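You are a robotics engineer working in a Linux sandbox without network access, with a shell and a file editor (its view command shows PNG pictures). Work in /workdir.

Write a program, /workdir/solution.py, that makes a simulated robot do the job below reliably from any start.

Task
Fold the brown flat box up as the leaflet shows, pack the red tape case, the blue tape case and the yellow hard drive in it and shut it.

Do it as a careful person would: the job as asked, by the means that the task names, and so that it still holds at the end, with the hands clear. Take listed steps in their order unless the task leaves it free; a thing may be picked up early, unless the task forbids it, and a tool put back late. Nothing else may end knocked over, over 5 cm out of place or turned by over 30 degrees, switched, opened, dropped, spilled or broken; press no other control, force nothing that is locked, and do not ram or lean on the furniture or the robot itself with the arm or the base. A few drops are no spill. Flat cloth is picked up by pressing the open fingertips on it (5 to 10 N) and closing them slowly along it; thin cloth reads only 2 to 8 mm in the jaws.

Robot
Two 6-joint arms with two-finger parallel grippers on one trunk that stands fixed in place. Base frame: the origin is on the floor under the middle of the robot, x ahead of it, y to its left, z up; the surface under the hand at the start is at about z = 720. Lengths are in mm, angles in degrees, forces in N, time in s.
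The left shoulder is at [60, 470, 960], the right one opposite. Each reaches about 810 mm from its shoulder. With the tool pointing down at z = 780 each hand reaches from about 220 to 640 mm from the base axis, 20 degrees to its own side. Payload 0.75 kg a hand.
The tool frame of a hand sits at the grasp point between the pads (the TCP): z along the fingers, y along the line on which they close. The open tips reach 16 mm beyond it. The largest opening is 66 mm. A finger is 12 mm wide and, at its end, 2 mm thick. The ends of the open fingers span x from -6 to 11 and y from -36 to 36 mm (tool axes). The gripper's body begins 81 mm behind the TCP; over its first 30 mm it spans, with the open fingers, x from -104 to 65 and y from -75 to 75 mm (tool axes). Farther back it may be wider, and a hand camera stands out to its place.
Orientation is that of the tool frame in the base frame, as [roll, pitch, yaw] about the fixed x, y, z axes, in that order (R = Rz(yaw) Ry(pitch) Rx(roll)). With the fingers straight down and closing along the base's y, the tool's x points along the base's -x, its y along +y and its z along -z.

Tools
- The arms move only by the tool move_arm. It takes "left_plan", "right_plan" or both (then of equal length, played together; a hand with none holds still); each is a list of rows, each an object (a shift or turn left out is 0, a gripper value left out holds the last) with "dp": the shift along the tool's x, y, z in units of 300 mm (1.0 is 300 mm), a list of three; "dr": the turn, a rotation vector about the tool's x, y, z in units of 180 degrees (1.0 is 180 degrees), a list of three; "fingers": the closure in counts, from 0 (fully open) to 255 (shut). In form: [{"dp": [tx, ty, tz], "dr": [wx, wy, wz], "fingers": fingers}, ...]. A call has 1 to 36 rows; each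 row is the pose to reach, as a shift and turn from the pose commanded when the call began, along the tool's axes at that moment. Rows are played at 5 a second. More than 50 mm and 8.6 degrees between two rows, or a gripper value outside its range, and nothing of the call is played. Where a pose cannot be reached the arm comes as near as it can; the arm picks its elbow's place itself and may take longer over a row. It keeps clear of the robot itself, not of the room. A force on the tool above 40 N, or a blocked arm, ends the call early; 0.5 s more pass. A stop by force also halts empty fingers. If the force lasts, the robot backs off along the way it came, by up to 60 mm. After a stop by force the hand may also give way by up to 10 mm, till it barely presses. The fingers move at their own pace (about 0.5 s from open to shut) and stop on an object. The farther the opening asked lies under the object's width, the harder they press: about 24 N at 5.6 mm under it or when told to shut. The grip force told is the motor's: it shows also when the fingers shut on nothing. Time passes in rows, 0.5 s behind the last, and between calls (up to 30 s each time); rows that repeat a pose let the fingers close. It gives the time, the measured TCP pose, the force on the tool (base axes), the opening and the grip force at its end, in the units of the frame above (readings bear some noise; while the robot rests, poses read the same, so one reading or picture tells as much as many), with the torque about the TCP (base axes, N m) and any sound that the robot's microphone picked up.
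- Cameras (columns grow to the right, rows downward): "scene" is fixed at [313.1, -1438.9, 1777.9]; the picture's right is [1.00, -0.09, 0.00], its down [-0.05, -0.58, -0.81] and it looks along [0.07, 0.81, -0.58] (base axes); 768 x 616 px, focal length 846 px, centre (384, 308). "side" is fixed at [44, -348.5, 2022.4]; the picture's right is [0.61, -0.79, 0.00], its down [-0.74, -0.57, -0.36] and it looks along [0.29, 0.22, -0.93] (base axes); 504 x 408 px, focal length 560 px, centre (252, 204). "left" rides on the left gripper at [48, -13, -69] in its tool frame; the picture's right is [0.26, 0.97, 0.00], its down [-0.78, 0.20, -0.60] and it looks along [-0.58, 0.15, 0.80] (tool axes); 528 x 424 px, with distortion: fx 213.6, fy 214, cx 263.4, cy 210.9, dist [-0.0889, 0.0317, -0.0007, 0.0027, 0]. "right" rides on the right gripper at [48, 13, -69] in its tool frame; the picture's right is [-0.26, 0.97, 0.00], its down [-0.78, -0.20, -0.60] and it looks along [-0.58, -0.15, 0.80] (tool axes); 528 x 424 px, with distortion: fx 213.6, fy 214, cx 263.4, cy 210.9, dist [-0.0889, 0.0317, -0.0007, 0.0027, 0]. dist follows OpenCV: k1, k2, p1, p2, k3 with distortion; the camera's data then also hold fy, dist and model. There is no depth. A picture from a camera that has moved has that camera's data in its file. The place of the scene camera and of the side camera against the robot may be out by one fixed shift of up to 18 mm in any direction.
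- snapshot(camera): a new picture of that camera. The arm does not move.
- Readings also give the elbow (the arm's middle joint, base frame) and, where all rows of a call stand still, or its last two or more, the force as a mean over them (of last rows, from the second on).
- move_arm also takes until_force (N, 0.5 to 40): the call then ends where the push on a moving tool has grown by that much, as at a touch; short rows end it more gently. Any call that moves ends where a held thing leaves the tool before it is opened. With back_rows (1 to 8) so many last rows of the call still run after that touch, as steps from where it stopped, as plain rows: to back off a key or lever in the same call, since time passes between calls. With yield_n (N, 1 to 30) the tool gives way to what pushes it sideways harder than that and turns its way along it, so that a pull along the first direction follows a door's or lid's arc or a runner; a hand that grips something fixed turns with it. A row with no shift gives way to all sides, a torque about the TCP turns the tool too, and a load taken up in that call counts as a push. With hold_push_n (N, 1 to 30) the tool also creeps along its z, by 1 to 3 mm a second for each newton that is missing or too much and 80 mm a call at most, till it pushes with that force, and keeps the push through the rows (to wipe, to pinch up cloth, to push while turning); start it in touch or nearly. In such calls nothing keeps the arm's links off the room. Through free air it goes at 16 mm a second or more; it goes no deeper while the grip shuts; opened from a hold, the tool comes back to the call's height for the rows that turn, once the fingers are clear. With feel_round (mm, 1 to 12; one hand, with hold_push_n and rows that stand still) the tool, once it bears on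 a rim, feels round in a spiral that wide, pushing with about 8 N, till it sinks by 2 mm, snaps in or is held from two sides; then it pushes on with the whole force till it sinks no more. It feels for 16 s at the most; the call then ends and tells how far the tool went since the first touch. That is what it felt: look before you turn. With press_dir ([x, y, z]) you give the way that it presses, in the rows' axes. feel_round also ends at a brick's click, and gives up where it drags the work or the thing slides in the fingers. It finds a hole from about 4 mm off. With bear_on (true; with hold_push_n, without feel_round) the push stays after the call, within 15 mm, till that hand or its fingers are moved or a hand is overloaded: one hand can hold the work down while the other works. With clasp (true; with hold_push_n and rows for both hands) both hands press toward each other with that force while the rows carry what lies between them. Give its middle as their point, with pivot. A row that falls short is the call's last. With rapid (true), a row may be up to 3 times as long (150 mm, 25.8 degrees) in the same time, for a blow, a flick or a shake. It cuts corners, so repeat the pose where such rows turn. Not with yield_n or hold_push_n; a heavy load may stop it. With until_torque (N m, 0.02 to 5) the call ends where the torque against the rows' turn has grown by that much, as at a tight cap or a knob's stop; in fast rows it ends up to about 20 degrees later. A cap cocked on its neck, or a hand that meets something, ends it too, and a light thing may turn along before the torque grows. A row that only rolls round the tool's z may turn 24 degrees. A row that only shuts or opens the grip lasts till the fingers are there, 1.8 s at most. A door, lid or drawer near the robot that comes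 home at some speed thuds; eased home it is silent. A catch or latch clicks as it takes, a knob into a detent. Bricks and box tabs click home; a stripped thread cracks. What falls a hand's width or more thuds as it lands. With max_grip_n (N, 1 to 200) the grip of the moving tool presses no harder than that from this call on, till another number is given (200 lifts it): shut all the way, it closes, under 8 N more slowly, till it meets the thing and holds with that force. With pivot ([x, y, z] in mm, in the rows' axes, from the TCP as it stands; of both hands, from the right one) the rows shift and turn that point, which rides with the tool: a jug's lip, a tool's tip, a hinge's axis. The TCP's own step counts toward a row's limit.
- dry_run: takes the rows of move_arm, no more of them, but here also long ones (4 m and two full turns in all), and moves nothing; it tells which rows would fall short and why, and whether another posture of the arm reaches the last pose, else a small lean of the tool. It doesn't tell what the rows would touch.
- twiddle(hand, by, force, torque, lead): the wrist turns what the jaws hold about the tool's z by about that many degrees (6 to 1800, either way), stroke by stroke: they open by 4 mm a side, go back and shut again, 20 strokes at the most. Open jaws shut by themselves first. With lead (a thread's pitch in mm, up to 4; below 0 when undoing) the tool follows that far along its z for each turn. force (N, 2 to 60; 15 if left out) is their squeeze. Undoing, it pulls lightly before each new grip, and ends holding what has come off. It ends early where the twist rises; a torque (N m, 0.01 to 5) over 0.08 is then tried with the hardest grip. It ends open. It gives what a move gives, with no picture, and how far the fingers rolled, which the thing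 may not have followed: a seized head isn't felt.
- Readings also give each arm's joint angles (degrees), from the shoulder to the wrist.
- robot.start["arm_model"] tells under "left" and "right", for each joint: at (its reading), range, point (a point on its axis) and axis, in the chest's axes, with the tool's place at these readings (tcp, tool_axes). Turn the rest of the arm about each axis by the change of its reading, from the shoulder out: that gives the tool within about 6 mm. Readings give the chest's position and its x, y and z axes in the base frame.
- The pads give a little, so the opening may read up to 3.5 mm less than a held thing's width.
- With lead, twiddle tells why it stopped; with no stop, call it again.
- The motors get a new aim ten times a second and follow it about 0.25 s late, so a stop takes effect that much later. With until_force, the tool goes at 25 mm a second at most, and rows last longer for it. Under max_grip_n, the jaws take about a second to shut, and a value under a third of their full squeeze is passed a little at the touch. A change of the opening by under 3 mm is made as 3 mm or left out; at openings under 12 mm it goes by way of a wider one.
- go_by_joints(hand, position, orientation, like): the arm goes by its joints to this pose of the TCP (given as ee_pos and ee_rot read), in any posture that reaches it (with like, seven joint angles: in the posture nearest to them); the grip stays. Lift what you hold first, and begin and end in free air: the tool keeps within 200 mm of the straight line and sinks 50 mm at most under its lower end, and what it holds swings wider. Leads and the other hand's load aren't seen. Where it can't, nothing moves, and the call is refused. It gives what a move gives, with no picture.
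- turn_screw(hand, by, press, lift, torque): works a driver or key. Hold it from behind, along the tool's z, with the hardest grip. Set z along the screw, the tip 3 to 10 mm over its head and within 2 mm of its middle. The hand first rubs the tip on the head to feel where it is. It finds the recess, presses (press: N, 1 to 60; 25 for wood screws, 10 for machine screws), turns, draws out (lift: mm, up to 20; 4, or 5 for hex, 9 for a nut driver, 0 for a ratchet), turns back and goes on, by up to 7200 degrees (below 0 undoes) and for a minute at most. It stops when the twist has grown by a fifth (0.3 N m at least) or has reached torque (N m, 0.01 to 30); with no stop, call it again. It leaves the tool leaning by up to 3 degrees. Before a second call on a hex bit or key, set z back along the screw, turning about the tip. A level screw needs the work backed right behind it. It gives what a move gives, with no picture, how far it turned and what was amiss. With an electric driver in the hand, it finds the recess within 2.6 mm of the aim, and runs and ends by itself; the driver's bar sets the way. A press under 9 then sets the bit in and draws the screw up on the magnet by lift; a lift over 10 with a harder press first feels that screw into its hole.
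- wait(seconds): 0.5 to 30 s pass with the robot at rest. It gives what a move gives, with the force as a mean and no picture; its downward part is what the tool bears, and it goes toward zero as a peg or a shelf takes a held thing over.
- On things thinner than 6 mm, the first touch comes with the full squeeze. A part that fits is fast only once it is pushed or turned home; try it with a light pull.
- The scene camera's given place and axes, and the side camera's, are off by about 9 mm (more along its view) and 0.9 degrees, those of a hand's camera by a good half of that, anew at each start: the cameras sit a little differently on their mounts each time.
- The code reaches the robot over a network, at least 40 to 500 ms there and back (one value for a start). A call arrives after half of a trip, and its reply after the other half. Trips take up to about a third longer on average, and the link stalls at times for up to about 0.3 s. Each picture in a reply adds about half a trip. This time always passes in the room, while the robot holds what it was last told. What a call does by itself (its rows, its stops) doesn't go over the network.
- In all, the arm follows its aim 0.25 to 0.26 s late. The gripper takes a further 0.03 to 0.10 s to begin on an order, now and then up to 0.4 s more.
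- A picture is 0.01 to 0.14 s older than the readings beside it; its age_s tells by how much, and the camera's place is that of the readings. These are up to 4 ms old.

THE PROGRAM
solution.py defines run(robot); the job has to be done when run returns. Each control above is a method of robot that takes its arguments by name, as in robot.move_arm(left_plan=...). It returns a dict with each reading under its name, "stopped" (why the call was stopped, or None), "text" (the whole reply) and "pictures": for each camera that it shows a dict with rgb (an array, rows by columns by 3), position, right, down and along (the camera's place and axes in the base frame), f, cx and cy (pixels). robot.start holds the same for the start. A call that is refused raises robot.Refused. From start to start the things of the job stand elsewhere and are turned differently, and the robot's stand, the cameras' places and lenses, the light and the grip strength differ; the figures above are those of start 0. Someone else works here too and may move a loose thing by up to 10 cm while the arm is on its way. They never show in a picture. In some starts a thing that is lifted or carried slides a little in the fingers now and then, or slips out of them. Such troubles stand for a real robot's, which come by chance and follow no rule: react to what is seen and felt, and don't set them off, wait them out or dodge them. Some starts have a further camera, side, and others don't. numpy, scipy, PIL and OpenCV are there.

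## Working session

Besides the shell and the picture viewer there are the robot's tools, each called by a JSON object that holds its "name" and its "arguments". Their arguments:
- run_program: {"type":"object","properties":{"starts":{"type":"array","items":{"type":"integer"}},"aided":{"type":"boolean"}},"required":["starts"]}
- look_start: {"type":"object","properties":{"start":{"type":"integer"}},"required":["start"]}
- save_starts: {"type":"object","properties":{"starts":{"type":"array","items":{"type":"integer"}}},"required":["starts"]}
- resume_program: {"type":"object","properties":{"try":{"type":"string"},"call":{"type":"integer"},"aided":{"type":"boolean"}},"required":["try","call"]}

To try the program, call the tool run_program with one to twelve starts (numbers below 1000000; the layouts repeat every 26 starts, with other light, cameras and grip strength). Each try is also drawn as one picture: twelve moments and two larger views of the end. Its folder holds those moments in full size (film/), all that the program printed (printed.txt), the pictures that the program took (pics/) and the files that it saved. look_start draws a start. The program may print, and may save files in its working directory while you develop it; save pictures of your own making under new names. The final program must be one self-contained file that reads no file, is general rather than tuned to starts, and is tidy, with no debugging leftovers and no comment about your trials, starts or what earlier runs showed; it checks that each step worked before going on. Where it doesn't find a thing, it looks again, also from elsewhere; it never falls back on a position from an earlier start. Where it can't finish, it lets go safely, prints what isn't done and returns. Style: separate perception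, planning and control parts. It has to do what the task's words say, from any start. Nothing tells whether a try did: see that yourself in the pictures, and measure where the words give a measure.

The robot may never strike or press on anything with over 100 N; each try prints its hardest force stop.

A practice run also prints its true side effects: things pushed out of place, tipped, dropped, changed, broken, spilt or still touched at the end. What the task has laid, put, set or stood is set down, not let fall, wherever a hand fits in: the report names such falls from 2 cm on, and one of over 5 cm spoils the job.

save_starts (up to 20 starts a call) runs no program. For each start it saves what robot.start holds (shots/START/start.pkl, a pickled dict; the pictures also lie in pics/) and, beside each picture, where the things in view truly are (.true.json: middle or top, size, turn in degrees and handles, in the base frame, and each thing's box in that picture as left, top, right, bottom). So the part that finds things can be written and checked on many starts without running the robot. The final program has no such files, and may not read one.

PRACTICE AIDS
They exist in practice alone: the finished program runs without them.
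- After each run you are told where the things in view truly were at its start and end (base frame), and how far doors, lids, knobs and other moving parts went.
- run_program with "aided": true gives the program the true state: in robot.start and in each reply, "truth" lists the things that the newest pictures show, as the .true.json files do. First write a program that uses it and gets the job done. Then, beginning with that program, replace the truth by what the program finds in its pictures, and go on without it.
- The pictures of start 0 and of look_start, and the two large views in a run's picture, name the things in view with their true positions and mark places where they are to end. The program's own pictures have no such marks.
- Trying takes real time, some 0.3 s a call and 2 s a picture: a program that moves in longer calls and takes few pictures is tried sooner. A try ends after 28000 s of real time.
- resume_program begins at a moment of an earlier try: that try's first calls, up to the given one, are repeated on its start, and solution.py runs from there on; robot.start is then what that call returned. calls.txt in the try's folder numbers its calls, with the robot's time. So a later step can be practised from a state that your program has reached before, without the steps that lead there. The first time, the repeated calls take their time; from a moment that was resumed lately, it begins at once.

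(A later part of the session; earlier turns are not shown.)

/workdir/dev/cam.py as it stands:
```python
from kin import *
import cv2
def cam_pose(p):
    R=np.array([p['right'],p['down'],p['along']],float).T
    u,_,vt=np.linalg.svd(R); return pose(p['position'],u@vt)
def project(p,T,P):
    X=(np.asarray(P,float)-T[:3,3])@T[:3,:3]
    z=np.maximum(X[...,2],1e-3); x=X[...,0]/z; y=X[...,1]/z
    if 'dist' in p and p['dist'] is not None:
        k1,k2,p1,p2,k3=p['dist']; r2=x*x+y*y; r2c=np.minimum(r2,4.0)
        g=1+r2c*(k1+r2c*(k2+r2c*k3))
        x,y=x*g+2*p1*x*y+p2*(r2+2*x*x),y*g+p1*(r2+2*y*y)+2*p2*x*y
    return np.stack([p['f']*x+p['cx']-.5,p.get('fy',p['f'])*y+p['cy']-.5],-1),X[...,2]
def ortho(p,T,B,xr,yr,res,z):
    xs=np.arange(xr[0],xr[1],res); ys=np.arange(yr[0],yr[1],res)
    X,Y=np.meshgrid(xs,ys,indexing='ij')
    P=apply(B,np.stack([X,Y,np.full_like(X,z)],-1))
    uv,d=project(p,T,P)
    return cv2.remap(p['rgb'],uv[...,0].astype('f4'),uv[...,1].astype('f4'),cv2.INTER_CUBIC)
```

View /workdir/viz/a.png

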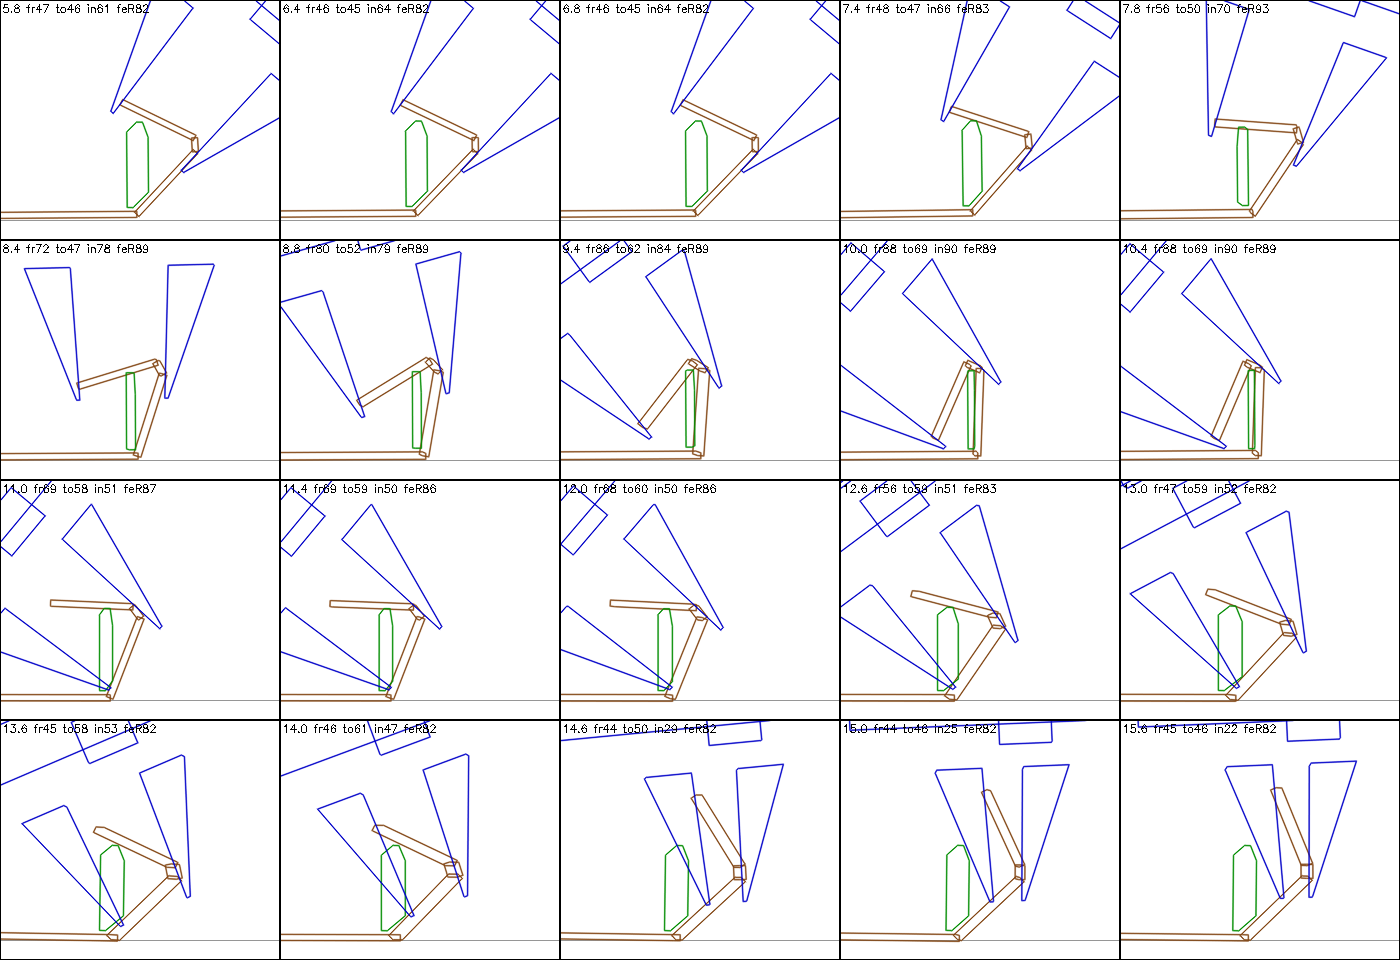

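```bash
cd /workdir; ls -la dev; wc -l dev/*.py
```

```text
total 128
drwxr-xr-x 3 agent agent  4096 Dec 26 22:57 .
drwxr-xr-x 8 agent agent  4096 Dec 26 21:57 ..
drwxr-xr-x 2 agent agent  4096 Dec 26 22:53 __pycache__
-rw-r--r-- 1 agent agent  2747 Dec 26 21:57 box.py
-rw-r--r-- 1 agent agent  3964 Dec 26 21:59 calib.py
-rw-r--r-- 1 agent agent   900 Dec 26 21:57 cam.py
-rw-r--r-- 1 agent agent  1624 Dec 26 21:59 clear.py
-rw-r--r-- 1 agent agent  5724 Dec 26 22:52 ctl.py
-rw-r--r-- 1 agent agent   670 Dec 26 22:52 e1.py
-rw-r--r-- 1 agent agent  2167 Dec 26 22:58 e2.py
-rw-r--r-- 1 agent agent 10400 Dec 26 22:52 emu.py
-rw-r--r-- 1 agent agent  4468 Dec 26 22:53 exp.py
-rw-r--r-- 1 agent agent 10778 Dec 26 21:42 fit0.pkl
-rw-r--r-- 1 agent agent  3875 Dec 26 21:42 fit0.py
-rw-r--r-- 1 agent agent  1892 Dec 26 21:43 fit1.py
-rw-r--r-- 1 agent agent  1280 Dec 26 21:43 fit2.py
-rw-r--r-- 1 agent agent  1049 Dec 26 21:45 fit3.py
-rw-r--r-- 1 agent agent  1943 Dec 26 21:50 fit4.py
-rw-r--r-- 1 agent agent  2863 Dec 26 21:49 kin.py
-rwxr-xr-x 1 agent agent   125 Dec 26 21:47 last.sh
-rw-r--r-- 1 agent agent  1142 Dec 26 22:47 layouts.py
-rw-r--r-- 1 agent agent  3588 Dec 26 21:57 see.py
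-rw-r--r-- 1 agent agent  3828 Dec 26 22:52 skills.py
-rw-r--r-- 1 agent agent   838 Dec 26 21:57 t_find.py
-rw-r--r-- 1 agent agent  1561 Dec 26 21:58 t_leaf.py
-rw-r--r-- 1 agent agent   702 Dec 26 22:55 t_ortho.py
   52 dev/box.py
   63 dev/calib.py
   19 dev/cam.py
   27 dev/clear.py
  101 dev/ctl.py
   11 dev/e1.py
   31 dev/e2.py
  117 dev/emu.py
   75 dev/exp.py
   66 dev/fit0.py
   36 dev/fit1.py
   16 dev/fit2.py
   15 dev/fit3.py
   30 dev/fit4.py
   61 dev/kin.py
   15 dev/layouts.py
   55 dev/see.py
   49 dev/skills.py
   15 dev/t_find.py
   24 dev/t_leaf.py
   12 dev/t_ortho.py
  890 total
```

```bash
cd /workdir/dev; cat box.py; cat ctl.py
```

```text
from cam import *
TABLE=720.0; CARD=3.0
def mirrored(half): return [(-x,y) for x,y in reversed(half)]
def symmetric(half): return half+mirrored(half)
_SIDE=[(101.5,-73.2),(145,-73.2),(145,73.2),(101.5,73.2)]
_FEAR=[(105,-73.2),(105,-128.7),(132.8,-128.7),(143.1,-109),(143.1,-73.2)]
_BEAR=[(105,73.2),(143.1,73.2),(143.1,104.7),(133.2,124.7),(105,124.7)]
_WING=[(97,125.5),(104.5,127.6),(111.2,131.8),(117.6,138.6),(123.3,147.1),(128.4,156),(132.6,165.6),(132.6,244.1),(97,257.8)]
# name: parent, point on the hinge, hinge axis, outline in the flat blank
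PANELS={
 'floor':(None,None,None,symmetric([(101.5,-76.5),(101.5,76.5)])),
 'front':('floor',(0,-76.5),(-1,0),symmetric([(102.8,-119.4),(102.8,-76.5)])),
 'top':('front',(0,-119.4),(-1,0),symmetric([(99.1,-126.3),(99.5,-119.4)])),
 'inner':('top',(0,-126.3),(-1,0),symmetric([(39.5,-167),(40,-169.9),(73,-169.9),(73.5,-167),(96.3,-167),(99.1,-126.3)])),
 'back':('floor',(0,76.5),(1,0),symmetric([(102.8,76.5),(102.8,119.6)])),
 'lid':('back',(0,119.6),(1,0),symmetric([(97,119.6),(97,263.2)])),
 'tuck':('lid',(0,262.5),(1,0),symmetric([(92.5,262.5),(81,299.2)])),
}
for _s,_n in((1,'R'),(-1,'L')):
    _m=(lambda o:o) if _s>0 else mirrored
    PANELS['side'+_n]=('floor',(_s*101.5,0),(0,-_s),_m(_SIDE))
    PANELS['fear'+_n]=('side'+_n,(0,-73.2),(-1,0),_m(_FEAR))
    PANELS['bear'+_n]=('side'+_n,(0,73.2),(1,0),_m(_BEAR))
    PANELS['wing'+_n]=('lid',(_s*97,0),(0,-_s),_m(_WING))
HINGES=[n for n in PANELS if n!='floor']
def hinge_turn(name,angle):
    _,point,axis,_=PANELS[name]
    p=np.array([point[0],point[1],CARD/2]);R=from_rotvec(np.array([axis[0],axis[1],0.])*angle)
    return pose(p-R@p,R)
def panel_frames(angles):
    F={'floor':np.eye(4)}
    for n in HINGES: F[n]=F[PANELS[n][0]]@hinge_turn(n,angles.get(n,0.))
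    return F
def box_pose(x,y,yaw): return pose([x,y,TABLE],rz(yaw))
def inside(poly,P):
    poly=np.asarray(poly,float);x,y=P[...,0],P[...,1];hit=np.zeros(x.shape,bool)
    for (x0,y0),(x1,y1) in zip(poly,np.roll(poly,-1,0)):
        if y0!=y1: hit^=((y0>y)!=(y1>y))&(x<x0+(y-y0)*(x1-x0)/(y1-y0))
    return hit
def on_blank(P): return np.any([inside(v[3],P) for v in PANELS.values()],0)
def blank_edge(step=6.):
    """Points on the flat blank's outline, with their outward normals."""
    P=[];N=[]
    for v in PANELS.values():
        poly=np.array(v[3],float)
        for a,b in zip(poly,np.roll(poly,-1,0)):
            L=np.linalg.norm(b-a)
            if L<7: continue
            n=int(round(L/step));d=(b-a)/L
            for t in (np.arange(n)+.5)/n: P.append(a+(b-a)*t);N.append([d[1],-d[0]])
    P,N=np.array(P),np.array(N);free=~on_blank(P+N)&~on_blank(P+7*N)
    return np.c_[P[free],np.full(free.sum(),CARD)],np.c_[N[free],np.zeros(free.sum())]
from cam import *
SAG=np.array([0,1.25,.5,0,0,0.]); FRICTION=np.array([.15,1.0,.3,.15,.22,.2])
TIP=16.0
STIFF=np.array([3.,4.2,3.3,1.0,1.85,.6])
def slerp(A,B,t):
    return pose(A[:3,3]+(B[:3,3]-A[:3,3])*t,A[:3,:3]@from_rotvec(rotvec(A[:3,:3].T@B[:3,:3])*t))
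def gap(A,B): return np.linalg.norm(A[:3,3]-B[:3,3]),np.linalg.norm(rotvec(A[:3,:3].T@B[:3,:3]))
def densify(start,way,step=30.,turn=6.):
    out=[]
    for T in way:
        d,a=gap(start,T);n=max(1,int(np.ceil(max(d/step,a/turn))))
        out+=[slerp(start,T,k/n) for k in range(1,n+1)];start=T
    return out
def unit(v): v=np.asarray(v,float);return v/np.linalg.norm(v)
def frame(z,y):
    z=unit(z);y=unit(np.asarray(y,float)-z*(z@y));return np.c_[np.cross(y,z),y,z]
def at_tip(p,R,y=0.,back=0.):
    return pose(np.asarray(p,float)-R@np.array([2.5,y,TIP-back]),R)
def counts(gap_mm): return int(round(np.clip(255*(1-gap_mm/66.),0,255)))
class Arm:
    push=np.zeros(3);load=np.zeros(6)
    def __init__(s,side,r):
        s.side=side;s.offset=np.zeros(6);s.dir=np.zeros(6);s.fingers=0;s.q=joints(r,side);s.read(r);s.cmd=read_pose(r,side);s.aim=s.q.copy()
    def read(s,r):
        q=joints(r,s.side);qq=ik(s.side,read_pose(r,s.side),q)
        s.q=qq if qq is not None and np.abs(qq-q).max()<.6 else q
        s.force=np.array(r.get(s.side+'_mean force',r[s.side+'_contact_force']));s.gap=r[s.side+'_finger_gap'];s.grip=r[s.side+'_grasp_force']
    @property
    def T(s): return fk(s.side,s.q+s.offset)
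    @property
    def goal(s): return fk(s.side,s.aim+s.offset)
    def tip(s,y=0): return apply(s.T,[2.5,y,TIP])
    def commands(s,poses,push=None):
        out=[];p0=s.push;s.push=p0 if push is None else np.asarray(push,float)
        for i,T in enumerate(poses):
            q=ik(s.side,T,s.aim+s.offset)
            if q is None: raise ValueError('out of reach %s %s'%(s.side,T[:3,3]))
            q=q-s.offset
            if (q<LIMITS[:,0]+1).any() or (q>LIMITS[:,1]-1).any(): raise ValueError('joint limit %s %s'%(s.side,q))
            F=p0+(s.push-p0)*(i+1)/len(poses);load=jacobian(s.side,q,[2.5,0,TIP])[:3].T@F*np.degrees(1e-3)/STIFF
            s.dir=np.clip(s.dir+(q+load-s.aim-s.load)/.15,-1,1);s.aim=q;s.load=load
            out.append(fk(s.side,q+load-SAG+FRICTION*s.dir))
        return out
class Rig:
    def __init__(s,robot):
        s.robot=robot;s.calls=0;s.arm={k:Arm(k,robot.start) for k in SIGN};s.last=robot.start;s.log=[]
    def call(s,name,**kw):
        r=getattr(s.robot,name)(**kw);s.calls+=1
        if 'left_ee_pos' in r:
            s.last=r;s.t=r['t']
            for a in s.arm.values(): a.read(r)
            s.log.append((s.calls,{k:(ik(k,a.cmd,a.q),a.q.copy(),a.force.copy(),r[k+'_torque']) for k,a in s.arm.items()}))
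        if r.get('stopped'): print('STOP',s.calls,r['stopped'][:300])
        for l in r['text'].split('\n'):
            if l and not l.startswith(('t:','left_','right_','chest','left joints','right joints','taken','stopped','stops so far')): print('TEXT',s.calls,l[:200])
        if 'out of reach' in r['text'] and name=='move_arm': raise RuntimeError('fell short')
        return r
    def jump(s,side,T,q=None):
        a=s.arm[side];q=(ik(side,T) if q is None else q)-a.offset;a.dir=np.sign(q-a.q);a.aim=q;a.push=np.zeros(3);a.load=np.zeros(6)
        qc=q-SAG+FRICTION*a.dir;a.cmd=fk(side,qc)
        return s.call('go_by_joints',hand=side,position=list(a.cmd[:3,3]),orientation=list(rpy(a.cmd[:3,:3])),like=list(np.insert(qc,2,0)))
    def play(s,cmds,fingers=None,**kw):
        """cmds: side -> commanded poses; fingers: side -> counts (one, or one a row)."""
        fingers=fingers or {};n=max(len(c) for c in cmds.values());rows=[];prev={k:s.arm[k].cmd for k in cmds}
        for i in range(n):
            now={k:c[min(i,len(c)-1)] for k,c in cmds.items()}
            m=max(1,*(int(np.ceil(max(gap(prev[k],now[k])[0]/48,gap(prev[k],now[k])[1]/8.3))) for k in cmds))
            f={k:int(v if np.isscalar(v) else v[min(i,len(v)-1)]) for k,v in fingers.items() if v is not None}
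            rows+=[({k:slerp(prev[k],now[k],j/m) for k in cmds},f) for j in range(1,m+1)];prev=now
        for i in range(0,len(rows),36):
            part=rows[i:i+36];args={}
            for k in cmds:
                a=s.arm[k];plan=[]
                for T,f in part:
                    D=inv(a.cmd)@T[k];row={'dp':list(D[:3,3]/300),'dr':list(rotvec(D[:3,:3])/180)}
                    if k in f: row['fingers']=a.fingers=f[k]
                    plan.append(row)
                args[k+'_plan']=plan;a.cmd=part[-1][0][k]
            r=s.call('move_arm',**args,**kw)
            if r['stopped']:
                for k in cmds:
                    a=s.arm[k];a.cmd=fk(k,a.q);a.aim=a.q.copy();a.push=np.zeros(3);a.load=np.zeros(6)
                return r
        return r
    def move(s,side,way,fingers=None,step=30.,turn=6.,hold=0,push=None,**kw):
        a=s.arm[side]
        if isinstance(way,np.ndarray): way=[way]
        c=a.commands(densify(a.goal,way,step,turn),push)
        return s.play({side:c+[c[-1]]*hold},{side:fingers},**kw)
    def grip(s,side,fingers,rows=3,**kw):
        return s.play({side:[s.arm[side].cmd]*rows},{side:fingers},**kw)
    def settle(s,side,tol=1.5,tries=3):
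        a=s.arm[side]
        for _ in range(tries):
            if np.linalg.norm(apply(a.T,[0,0,TIP])-apply(a.goal,[0,0,TIP]))<tol: return
            e=a.aim-a.q;e[np.abs(e)<.08]=0
            qc=ik(side,a.cmd,a.q);back=e*a.dir<0
            qc=qc+e;qc[back]=(a.aim+a.load-SAG+.8*FRICTION*np.sign(e))[back];a.dir[e!=0]=np.sign(e)[e!=0]
            s.play({side:[fk(side,qc)]})
    def look(s,camera):
        r=s.call('snapshot',camera=camera);s.truth=r.get('truth');return r['pictures'][camera]
```

```bash
cd /workdir/dev; cat kin.py cam.py clear.py skills.py exp.py
```

```text
import numpy as np
from scipy.spatial.transform import Rotation as Rot
SIGN={'right':1.0,'left':-1.0}
SHOULDER={'right':np.array([60.,-470.,960.]),'left':np.array([60.,470.,960.])}
UPPER=np.hypot(300.,60.); UPPER_BEND=np.arctan2(60.,300.); FORE=300.; HAND=199.8
LIMITS=np.array([[-175,175],[-104,70],[2,178],[-175,175],[-105,126],[-175,175]],float)
def rx(a):
    c,s=np.cos(np.radians(a)),np.sin(np.radians(a)); return np.array([[1,0,0],[0,c,-s],[0,s,c]])
def ry(a):
    c,s=np.cos(np.radians(a)),np.sin(np.radians(a)); return np.array([[c,0,s],[0,1,0],[-s,0,c]])
def rz(a):
    c,s=np.cos(np.radians(a)),np.sin(np.radians(a)); return np.array([[c,-s,0],[s,c,0],[0,0,1]])
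def pose(p=(0,0,0),R=None):
    T=np.eye(4); T[:3,3]=p
    if R is not None: T[:3,:3]=R
    return T
def inv(T):
    return pose(-T[:3,:3].T@T[:3,3],T[:3,:3].T)
def apply(T,P):
    return np.asarray(P,float)@T[:3,:3].T+T[:3,3]
def rotvec(R): return np.degrees(Rot.from_matrix(R).as_rotvec())
def from_rotvec(v): return Rot.from_rotvec(np.radians(v)).as_matrix()
def rpy(R): return Rot.from_matrix(R).as_euler('xyz',degrees=True)
def from_rpy(a): return Rot.from_euler('xyz',a,degrees=True).as_matrix()
def chain(side,q):
    s=SIGN[side]
    A=rz(s*q[0]); R=A@ry(q[1])
    elbow=SHOULDER[side]+R@np.array([60.,0,300.])
    R=R@ry(q[2]); wrist=elbow+R[:,2]*FORE
    R=R@rz(s*q[3])@ry(q[4])@rz(s*q[5])
    return elbow,wrist,pose(wrist+R[:,2]*HAND,R)
def fk(side,q): return chain(side,q)[2]
def wrap(a): return (a+180.)%360.-180.
def ik_all(side,T):
    s=SIGN[side]
    w=T[:3,3]-T[:3,2]*HAND-SHOULDER[side]
    az=np.degrees(np.arctan2(w[1],w[0])); r=np.hypot(w[0],w[1]); d=np.hypot(r,w[2])
    c=(d*d-UPPER**2-FORE**2)/(2*UPPER*FORE)
    if abs(c)>1: return []
    b=np.arccos(c)
    q2=np.degrees(np.arctan2(r,w[2])-np.arctan2(FORE*np.sin(b),UPPER+FORE*c)-UPPER_BEND)
    q3=np.degrees(b+UPPER_BEND)
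    M=(rz(az)@ry(q2+q3)).T@T[:3,:3]
    q5=np.degrees(np.arccos(np.clip(M[2,2],-1,1)))
    q4=np.degrees(np.arctan2(M[1,2],M[0,2])); q6=np.degrees(np.arctan2(M[2,1],-M[2,0]))
    return [np.array([s*az,q2,q3,s*q4,q5,s*q6]),np.array([s*az,q2,q3,s*wrap(q4+180),-q5,s*wrap(q6+180)])]
def ik(side,T,near=None):
    sols=ik_all(side,T)
    if not sols: return None
    if near is None: return sols[0]
    sols=[near+wrap(q-near) for q in sols]
    return min(sols,key=lambda q:np.abs(q-near).sum())
def joints(r,side):
    q=r[side+'_joint angles']; return np.array([q[0],q[1],q[3],q[4],q[5],q[6]],float)
def read_pose(r,side): return pose(r[side+'_ee_pos'],from_rpy(r[side+'_ee_rot']))
def jacobian(side,q,point=(0,0,0)):
    """Tool twist (mm, degrees) at a tool point for a degree of each joint."""
    T=fk(side,q);p=apply(T,point);cols=[]
    for d in np.eye(6)*1e-3:
        U=fk(side,q+d);cols.append(np.r_[apply(U,point)-p,rotvec(U[:3,:3]@T[:3,:3].T)]*1e3)
    return np.array(cols).T
from kin import *
import cv2
def cam_pose(p):
    R=np.array([p['right'],p['down'],p['along']],float).T
    u,_,vt=np.linalg.svd(R); return pose(p['position'],u@vt)
def project(p,T,P):
    X=(np.asarray(P,float)-T[:3,3])@T[:3,:3]
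    z=np.maximum(X[...,2],1e-3); x=X[...,0]/z; y=X[...,1]/z
    if 'dist' in p and p['dist'] is not None:
        k1,k2,p1,p2,k3=p['dist']; r2=x*x+y*y; r2c=np.minimum(r2,4.0)
        g=1+r2c*(k1+r2c*(k2+r2c*k3))
        x,y=x*g+2*p1*x*y+p2*(r2+2*x*x),y*g+p1*(r2+2*y*y)+2*p2*x*y
    return np.stack([p['f']*x+p['cx']-.5,p.get('fy',p['f'])*y+p['cy']-.5],-1),X[...,2]
def ortho(p,T,B,xr,yr,res,z):
    xs=np.arange(xr[0],xr[1],res); ys=np.arange(yr[0],yr[1],res)
    X,Y=np.meshgrid(xs,ys,indexing='ij')
    P=apply(B,np.stack([X,Y,np.full_like(X,z)],-1))
    uv,d=project(p,T,P)
    return cv2.remap(p['rgb'],uv[...,0].astype('f4'),uv[...,1].astype('f4'),cv2.INTER_CUBIC)
from box import *
def _grid(xs,ys,zs): return np.array([(x,y,z) for x in xs for y in ys for z in zs],float)
def finger_points(gap_mm):
    """Points on the skin of both fingers, in the tool frame."""
    P=[]
    for back in (0,4,9,15,22,30,40,52,66,88):
        inner=.078*back;outer=min(1.6+.42*back,26.);lo,hi=np.interp(back,[0,66,72,88],[-3.5,-27,-19,-19]),np.interp(back,[0,66,72,88],[8.5,29,19,19])
        P+=[(x,s*(gap_mm/2+y),16-back) for x in (lo,(lo+hi)/2,hi) for y in (inner,outer) for s in (1,-1)]
    return np.array(P)
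def body_points(side):
    """Points on the skin of the gripper's body and wrist, in the tool frame."""
    cam=np.array([52,13*SIGN[side],-76.])
    return np.vstack([_grid((-20,0,20),np.linspace(-75,75,7),(-73,-100)),_grid((-40,28),(-24,24),(-90,-135)),
        _grid((-65,-90,-105),(-23,0,23),(-100,-140)),_grid((-116,),(-23,23),(-112,-125)),_grid((-13,13),(-13,13),(-10,12))+cam,
        _grid((-28,28),(-28,28),(-165,-200,-225))])
BODY={k:body_points(k) for k in SIGN}
def arm_points(side,q,gap_mm):
    elbow,wrist,T=chain(side,q);t=np.linspace(0,1,7)[:,None]
    P=np.vstack([apply(T,finger_points(gap_mm)),apply(T,BODY[side]),elbow+(wrist-elbow)*t])
    return P,np.r_[np.zeros(len(P)-7),np.full(7,35.)]
def block_distance(P,T,half):
    d=np.abs((P-T[:3,3])@T[:3,:3])-half
    return np.linalg.norm(np.maximum(d,0),axis=-1)+np.minimum(d.max(-1),0)
STAND=(pose([-30,0,800]),np.array([212,660,32.]))
def reachable(side,T,margin=6.,near=None):
    q=ik(side,T,near)
    return q if q is not None and (q>LIMITS[:,0]+margin).all() and (q<LIMITS[:,1]-margin).all() and q[2]>20 else None
from exp import *
def crease_frame(B,name,along=0.):
    """Frame on a crease at table level: x out over the flap, y along the crease, z up."""
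    _,point,axis,_=PANELS[name];y=-np.array([axis[0],axis[1],0.]);x=np.cross(y,[0,0,1])
    return B@pose(np.array([point[0],point[1],0.])+np.abs(y)*along,np.c_[x,y,[0,0,1.]])
def jaws(C,inner,tilt,gap,flip,lean=0.):
    """Tool pose with its inner fingertip at (x, z) of a crease frame, its body tilted inward."""
    c,s=np.cos(np.radians(tilt)),np.sin(np.radians(tilt));y=np.array([c,0,s])
    mid=np.array([inner[0],0,inner[1]+6*abs(np.sin(np.radians(lean)))])+y*gap/2
    return C@at_tip(mid,frame([s,0,-c],y*flip)@ry(lean*flip))
def between(C,a,b,flip,lean=0.):
    d=np.subtract(b,a);return jaws(C,a,np.degrees(np.arctan2(d[1],d[0])),np.hypot(*d),flip,lean)
def arc(r,angle,out=0.):
    """Point of a flap at radius r, lying 'out' beyond its middle plane on the outer side."""
    c,s=np.cos(np.radians(angle)),np.sin(np.radians(angle));return np.array([r*c+out*s,CARD/2+r*s-out*c])
def land(rig,side,T,gap,press,height=55):
    rig.move(side,up(T,height),fingers=counts(gap),max_grip_n=200);rig.move(side,up(T,8),step=20);rig.settle(side)
    rig.move(side,[up(T,4),T],step=3)
    if press: rig.move(side,[T]*2,push=[0,0,-press])
def lift_flap(rig,side,C,L,flip,lean=0.,D=10.,top=44,squeeze=10,press=13):
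    A=rig.arm[side];a=np.array([-D,CARD]);land(rig,side,between(C,a,[L+5,0],flip,lean),L+5+D,press)
    rig.grip(side,255,rows=4,max_grip_n=squeeze);report(rig,'shut',side,C)
    a[0]=L-A.gap;C=C@pose([apply(inv(C)@A.T,[2.5,0,TIP])[0]+A.gap/2-L,0,0])
    rig.move(side,[between(C,a,arc(L,th,1.5),flip,lean) for th in np.linspace(0,top,12)[1:]],turn=5,push=[0,0,-press-4]);report(rig,'roll',side,C)
    return C,a
def set_down_flap(rig,side,C,a,L,flip,lean=0.,top=44,rest=19):
    A=rig.arm[side]
    rig.move(side,[between(C,a,arc(L,th,1.5),flip,lean) for th in np.linspace(top,rest,5)[1:]],turn=6,push=[0,0,-6])
    rig.move(side,up(A.goal,12),fingers=counts(min(A.gap+12,66)),push=[0,0,0],max_grip_n=200);rig.move(side,up(A.goal,45));report(rig,'rest',side,C)
def stand_flap(rig,side,C,L,rest,flip,lean=0.,over=35,squeeze=20,hold=4):
    A=rig.arm[side];e=arc(L,rest,1.5);gap=e[0]+12;z=CARD+.5
    land(rig,side,jaws(C,[-5,z],0,gap,flip,lean),gap,0)
    rig.grip(side,255,rows=3,max_grip_n=squeeze);report(rig,'shut',side,C)
    h=e[1]-z;way=[]
    for th in np.linspace(rest,90,14)[1:]:
        e=arc(L,th,1.5);g=h/np.tan(np.radians(th))+3;way.append(jaws(C,[e[0]-g,e[1]-h-2],0,g,flip,lean))
    rig.move(side,way,hold=1);report(rig,'stood',side,C)
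    T=A.goal;H=lambda t:C@pose([0,0,1.5],ry(-t))@pose([0,0,-1.5])@inv(C)@T
    rig.move(side,[H(t) for t in np.linspace(0,over,7)[1:]],turn=6,push=[0,0,-4],hold=hold,max_grip_n=200);report(rig,'over',side,C)
    rig.move(side,[H(t) for t in np.linspace(over,-8,7)[1:]],turn=8,push=[0,0,0])
    rig.move(side,up(A.goal,2),fingers=counts(40),hold=1);rig.move(side,up(A.goal,45));report(rig,'rest',side,C)
def flatten_flap(rig,side,C,L,rest,flip,lean=0.,end=165,press=16,hold=10):
    A=rig.arm[side];e=arc(L,rest,1.5);D=min(L+5,61-e[0]);a=np.array([-D,CARD]);r=min(L-12,D-14)
    land(rig,side,jaws(C,a,0,65,flip,lean),65,press)
    b0=np.array([e[0]+2,CARD]);B=[b0+(arc(r,100,1.5)-b0)*t for t in np.linspace(0,1,7)[1:]]+[arc(r,th,1.5) for th in np.linspace(100,end,10)[1:]]
    G=[np.hypot(*(b-a)) for b in B]
    rig.move(side,[between(C,a,b,flip,lean) for b in B],fingers=[counts(g-2.5) for g in G],turn=9,hold=hold);report(rig,'flat',side,C)
    rig.move(side,[between(C,a,b,flip,lean) for b in B[::-2]][:5],fingers=[counts(g) for g in G[::-2]][:5],turn=9,push=[0,0,-8]);report(rig,'back',side,C)
    rig.move(side,up(A.goal,12),fingers=counts(62),push=[0,0,0]);rig.move(side,up(A.goal,45));report(rig,'rest',side,C)
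from calib import *
import pickle,sys,traceback
np.set_printoptions(precision=1,suppress=True,linewidth=220)
DOWN=np.diag([-1.,1,-1])
def truth(rig,r=None):
    return {t['name'].replace('brown flat box ','').replace('brown flat ',''):t for t in (r or rig.last)['truth']}
def report(rig,tag,side=None,B=None):
    T=truth(rig);b=T.get('box',{})
    s=' '.join('%s=%.0f'%(n,t['now']) for n,t in T.items() if 'now' in t and abs(t['now'])>=2.5)
    out='%d %s | box %s %s t%s | %s'%(rig.calls,tag,[int(v) for v in b.get('centre',[])],b.get('yaw'),b.get('tilt'),s)
    for k in ([side] if isinstance(side,str) else side or []):
        a=rig.arm[k];f=lambda T:apply(inv(B)@T,[2.5,0,TIP])
        out+=' | %s tip %s err %s rot %s F %s gap %.1f/%.0f'%(k[0],f(a.T),f(a.T)-f(a.goal),rotvec(a.goal[:3,:3].T@a.T[:3,:3]),a.force,a.gap,a.grip)
    print(out)
def save(rig,name,**kw):
    r=rig.robot;rig.robot=None;pickle.dump((rig,kw),open(name+'.pkl','wb'));rig.robot=r;print('saved',name,'at call',rig.calls)
def load(robot,path):
    rig,kw=pickle.load(open('/workdir/runs/'+path+'.pkl','rb'));rig.robot=robot;return rig,kw
def rig20(robot):
    rig=Rig(robot);rig.arm['right'].offset=np.array([-.71,-.36,.08,1.81,1.0,-1.1]);rig.arm['left'].offset=np.array([.51,0,-.25,-.37,.03,-1.82])
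    return rig,pose([403.3,-31.6,720],rz(-179.1))

def pick(side,T):
    """the half turn about z that keeps the wrist nearer its middle"""
    U=T@pose([5,0,0],rz(180));qs=[ik(side,X) for X in (T,U)]
    if qs[0] is None: raise ValueError('reach')
    return T[:3,:3] if abs(qs[0][5])<abs(qs[1][5]) else U[:3,:3]
def guard(main):
    def run(robot):
        try: main(robot)
        except Exception: traceback.print_exc(file=sys.stdout)
        print(' '*3000)
    return run

def span(B,a,b,flip,lean=0.):
    """tool pose with its fingertips at a and b (box frame)"""
    a,b=np.array(a,float),np.array(b,float);y=unit(b-a);z=unit(np.array([0,0,-1.])+y*y[2])
    return B@at_tip((a+b)/2,frame(z,y*flip)@ry(lean))
def best_flip(side,f):
    return min((1,-1),key=lambda s:abs(ik(side,f(s))[5]))
def on_panel(B,angles,name,point,toward,flip=1,tilt=0.,lean=0.):
    """tool gripping a panel by its faces, tips at the flat-blank point, pointing along 'toward' (flat-blank direction)"""
    F=B@panel_frames(angles)[name]
    return F@at_tip([point[0],point[1],CARD/2],frame([toward[0],toward[1],0],[0,0,flip])@rx(tilt*flip)@ry(lean))
up=lambda T,h:pose([0,0,h])@T
def relocate(rig,cal,B,side='right'):
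    p=rig.look(side);C=cal.camera(side,rig.arm[side].q);pic=Picture(p);x=np.array([B[0,3],B[1,3],rpy(B[:3,:3])[2]])
    for reach in (25,12,5,3):
        m,n,g=pic.outline(inv(box_pose(*x))@C,EDGE_P,EDGE_N,reach)
        x=least_squares(lambda x:((project(p,inv(box_pose(*x))@C,EDGE_P[g])[0]-m[g])*n[g]).sum(1),x,loss='cauchy',f_scale=reach/5).x
    return box_pose(*x)
def now(rig,name):
    return truth(rig).get(name,{}).get('now',np.nan)

NAMES={'right side':'sideR','left side':'sideL','right front ear':'fearR','left front ear':'fearL','right back ear':'bearR','left back ear':'bearL','front wall':'front','wall top':'top','inner wall':'inner','back wall':'back','lid':'lid','lid flap':'tuck','right lid wing':'wingR','left lid wing':'wingL'}
KNOWN={}
def truth(rig,r=None):
    r=r or rig.last
    for t in r.get('truth') or []:
        n=t['name'].replace('brown flat box ','').replace('brown flat ','');KNOWN[NAMES.get(n,n)]=t
    return {NAMES.get(n,n):t for t in r.get('truth') or [] for n in [t['name'].replace('brown flat box ','').replace('brown flat ','')]}
def true_angles(rig): truth(rig);return {n:KNOWN[n]['now'] for n in HINGES if n in KNOWN}
def hinge_mid(n):
    _,pt,ax,poly=PANELS[n];poly=np.array(poly,float);ax=np.abs(ax);on=poly[np.abs((poly-pt)@ax[::-1])<1]@ax
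    return np.r_[np.array(pt)*ax[::-1]+ax*(on.max()+on.min())/2,1.5]
def true_box(rig,cam='side'):
    if cam: rig.look(cam);T=truth(rig,{'truth':rig.truth})
    else: T=truth(rig)
    b=T['box'];x=np.array([*b['centre'][:2],b['yaw']]);F=panel_frames({n:KNOWN[n]['now'] for n in HINGES if n in KNOWN})
    ns=[n for n in HINGES if 'pivot' in T.get(n,{}) and 'wing' not in n and 'ear' not in n]
    if len(ns)>2:
        P=np.array([apply(F[n],hinge_mid(n)) for n in ns]+[[0,0,1.5]]);Q=np.array([T[n]['pivot'] for n in ns]+[b['centre']])
        x=least_squares(lambda x:(apply(box_pose(*x),P)-Q)[:,:2].ravel(),x).x
    return box_pose(*x)
def now(rig,name): return true_angles(rig).get(name,np.nan)
```

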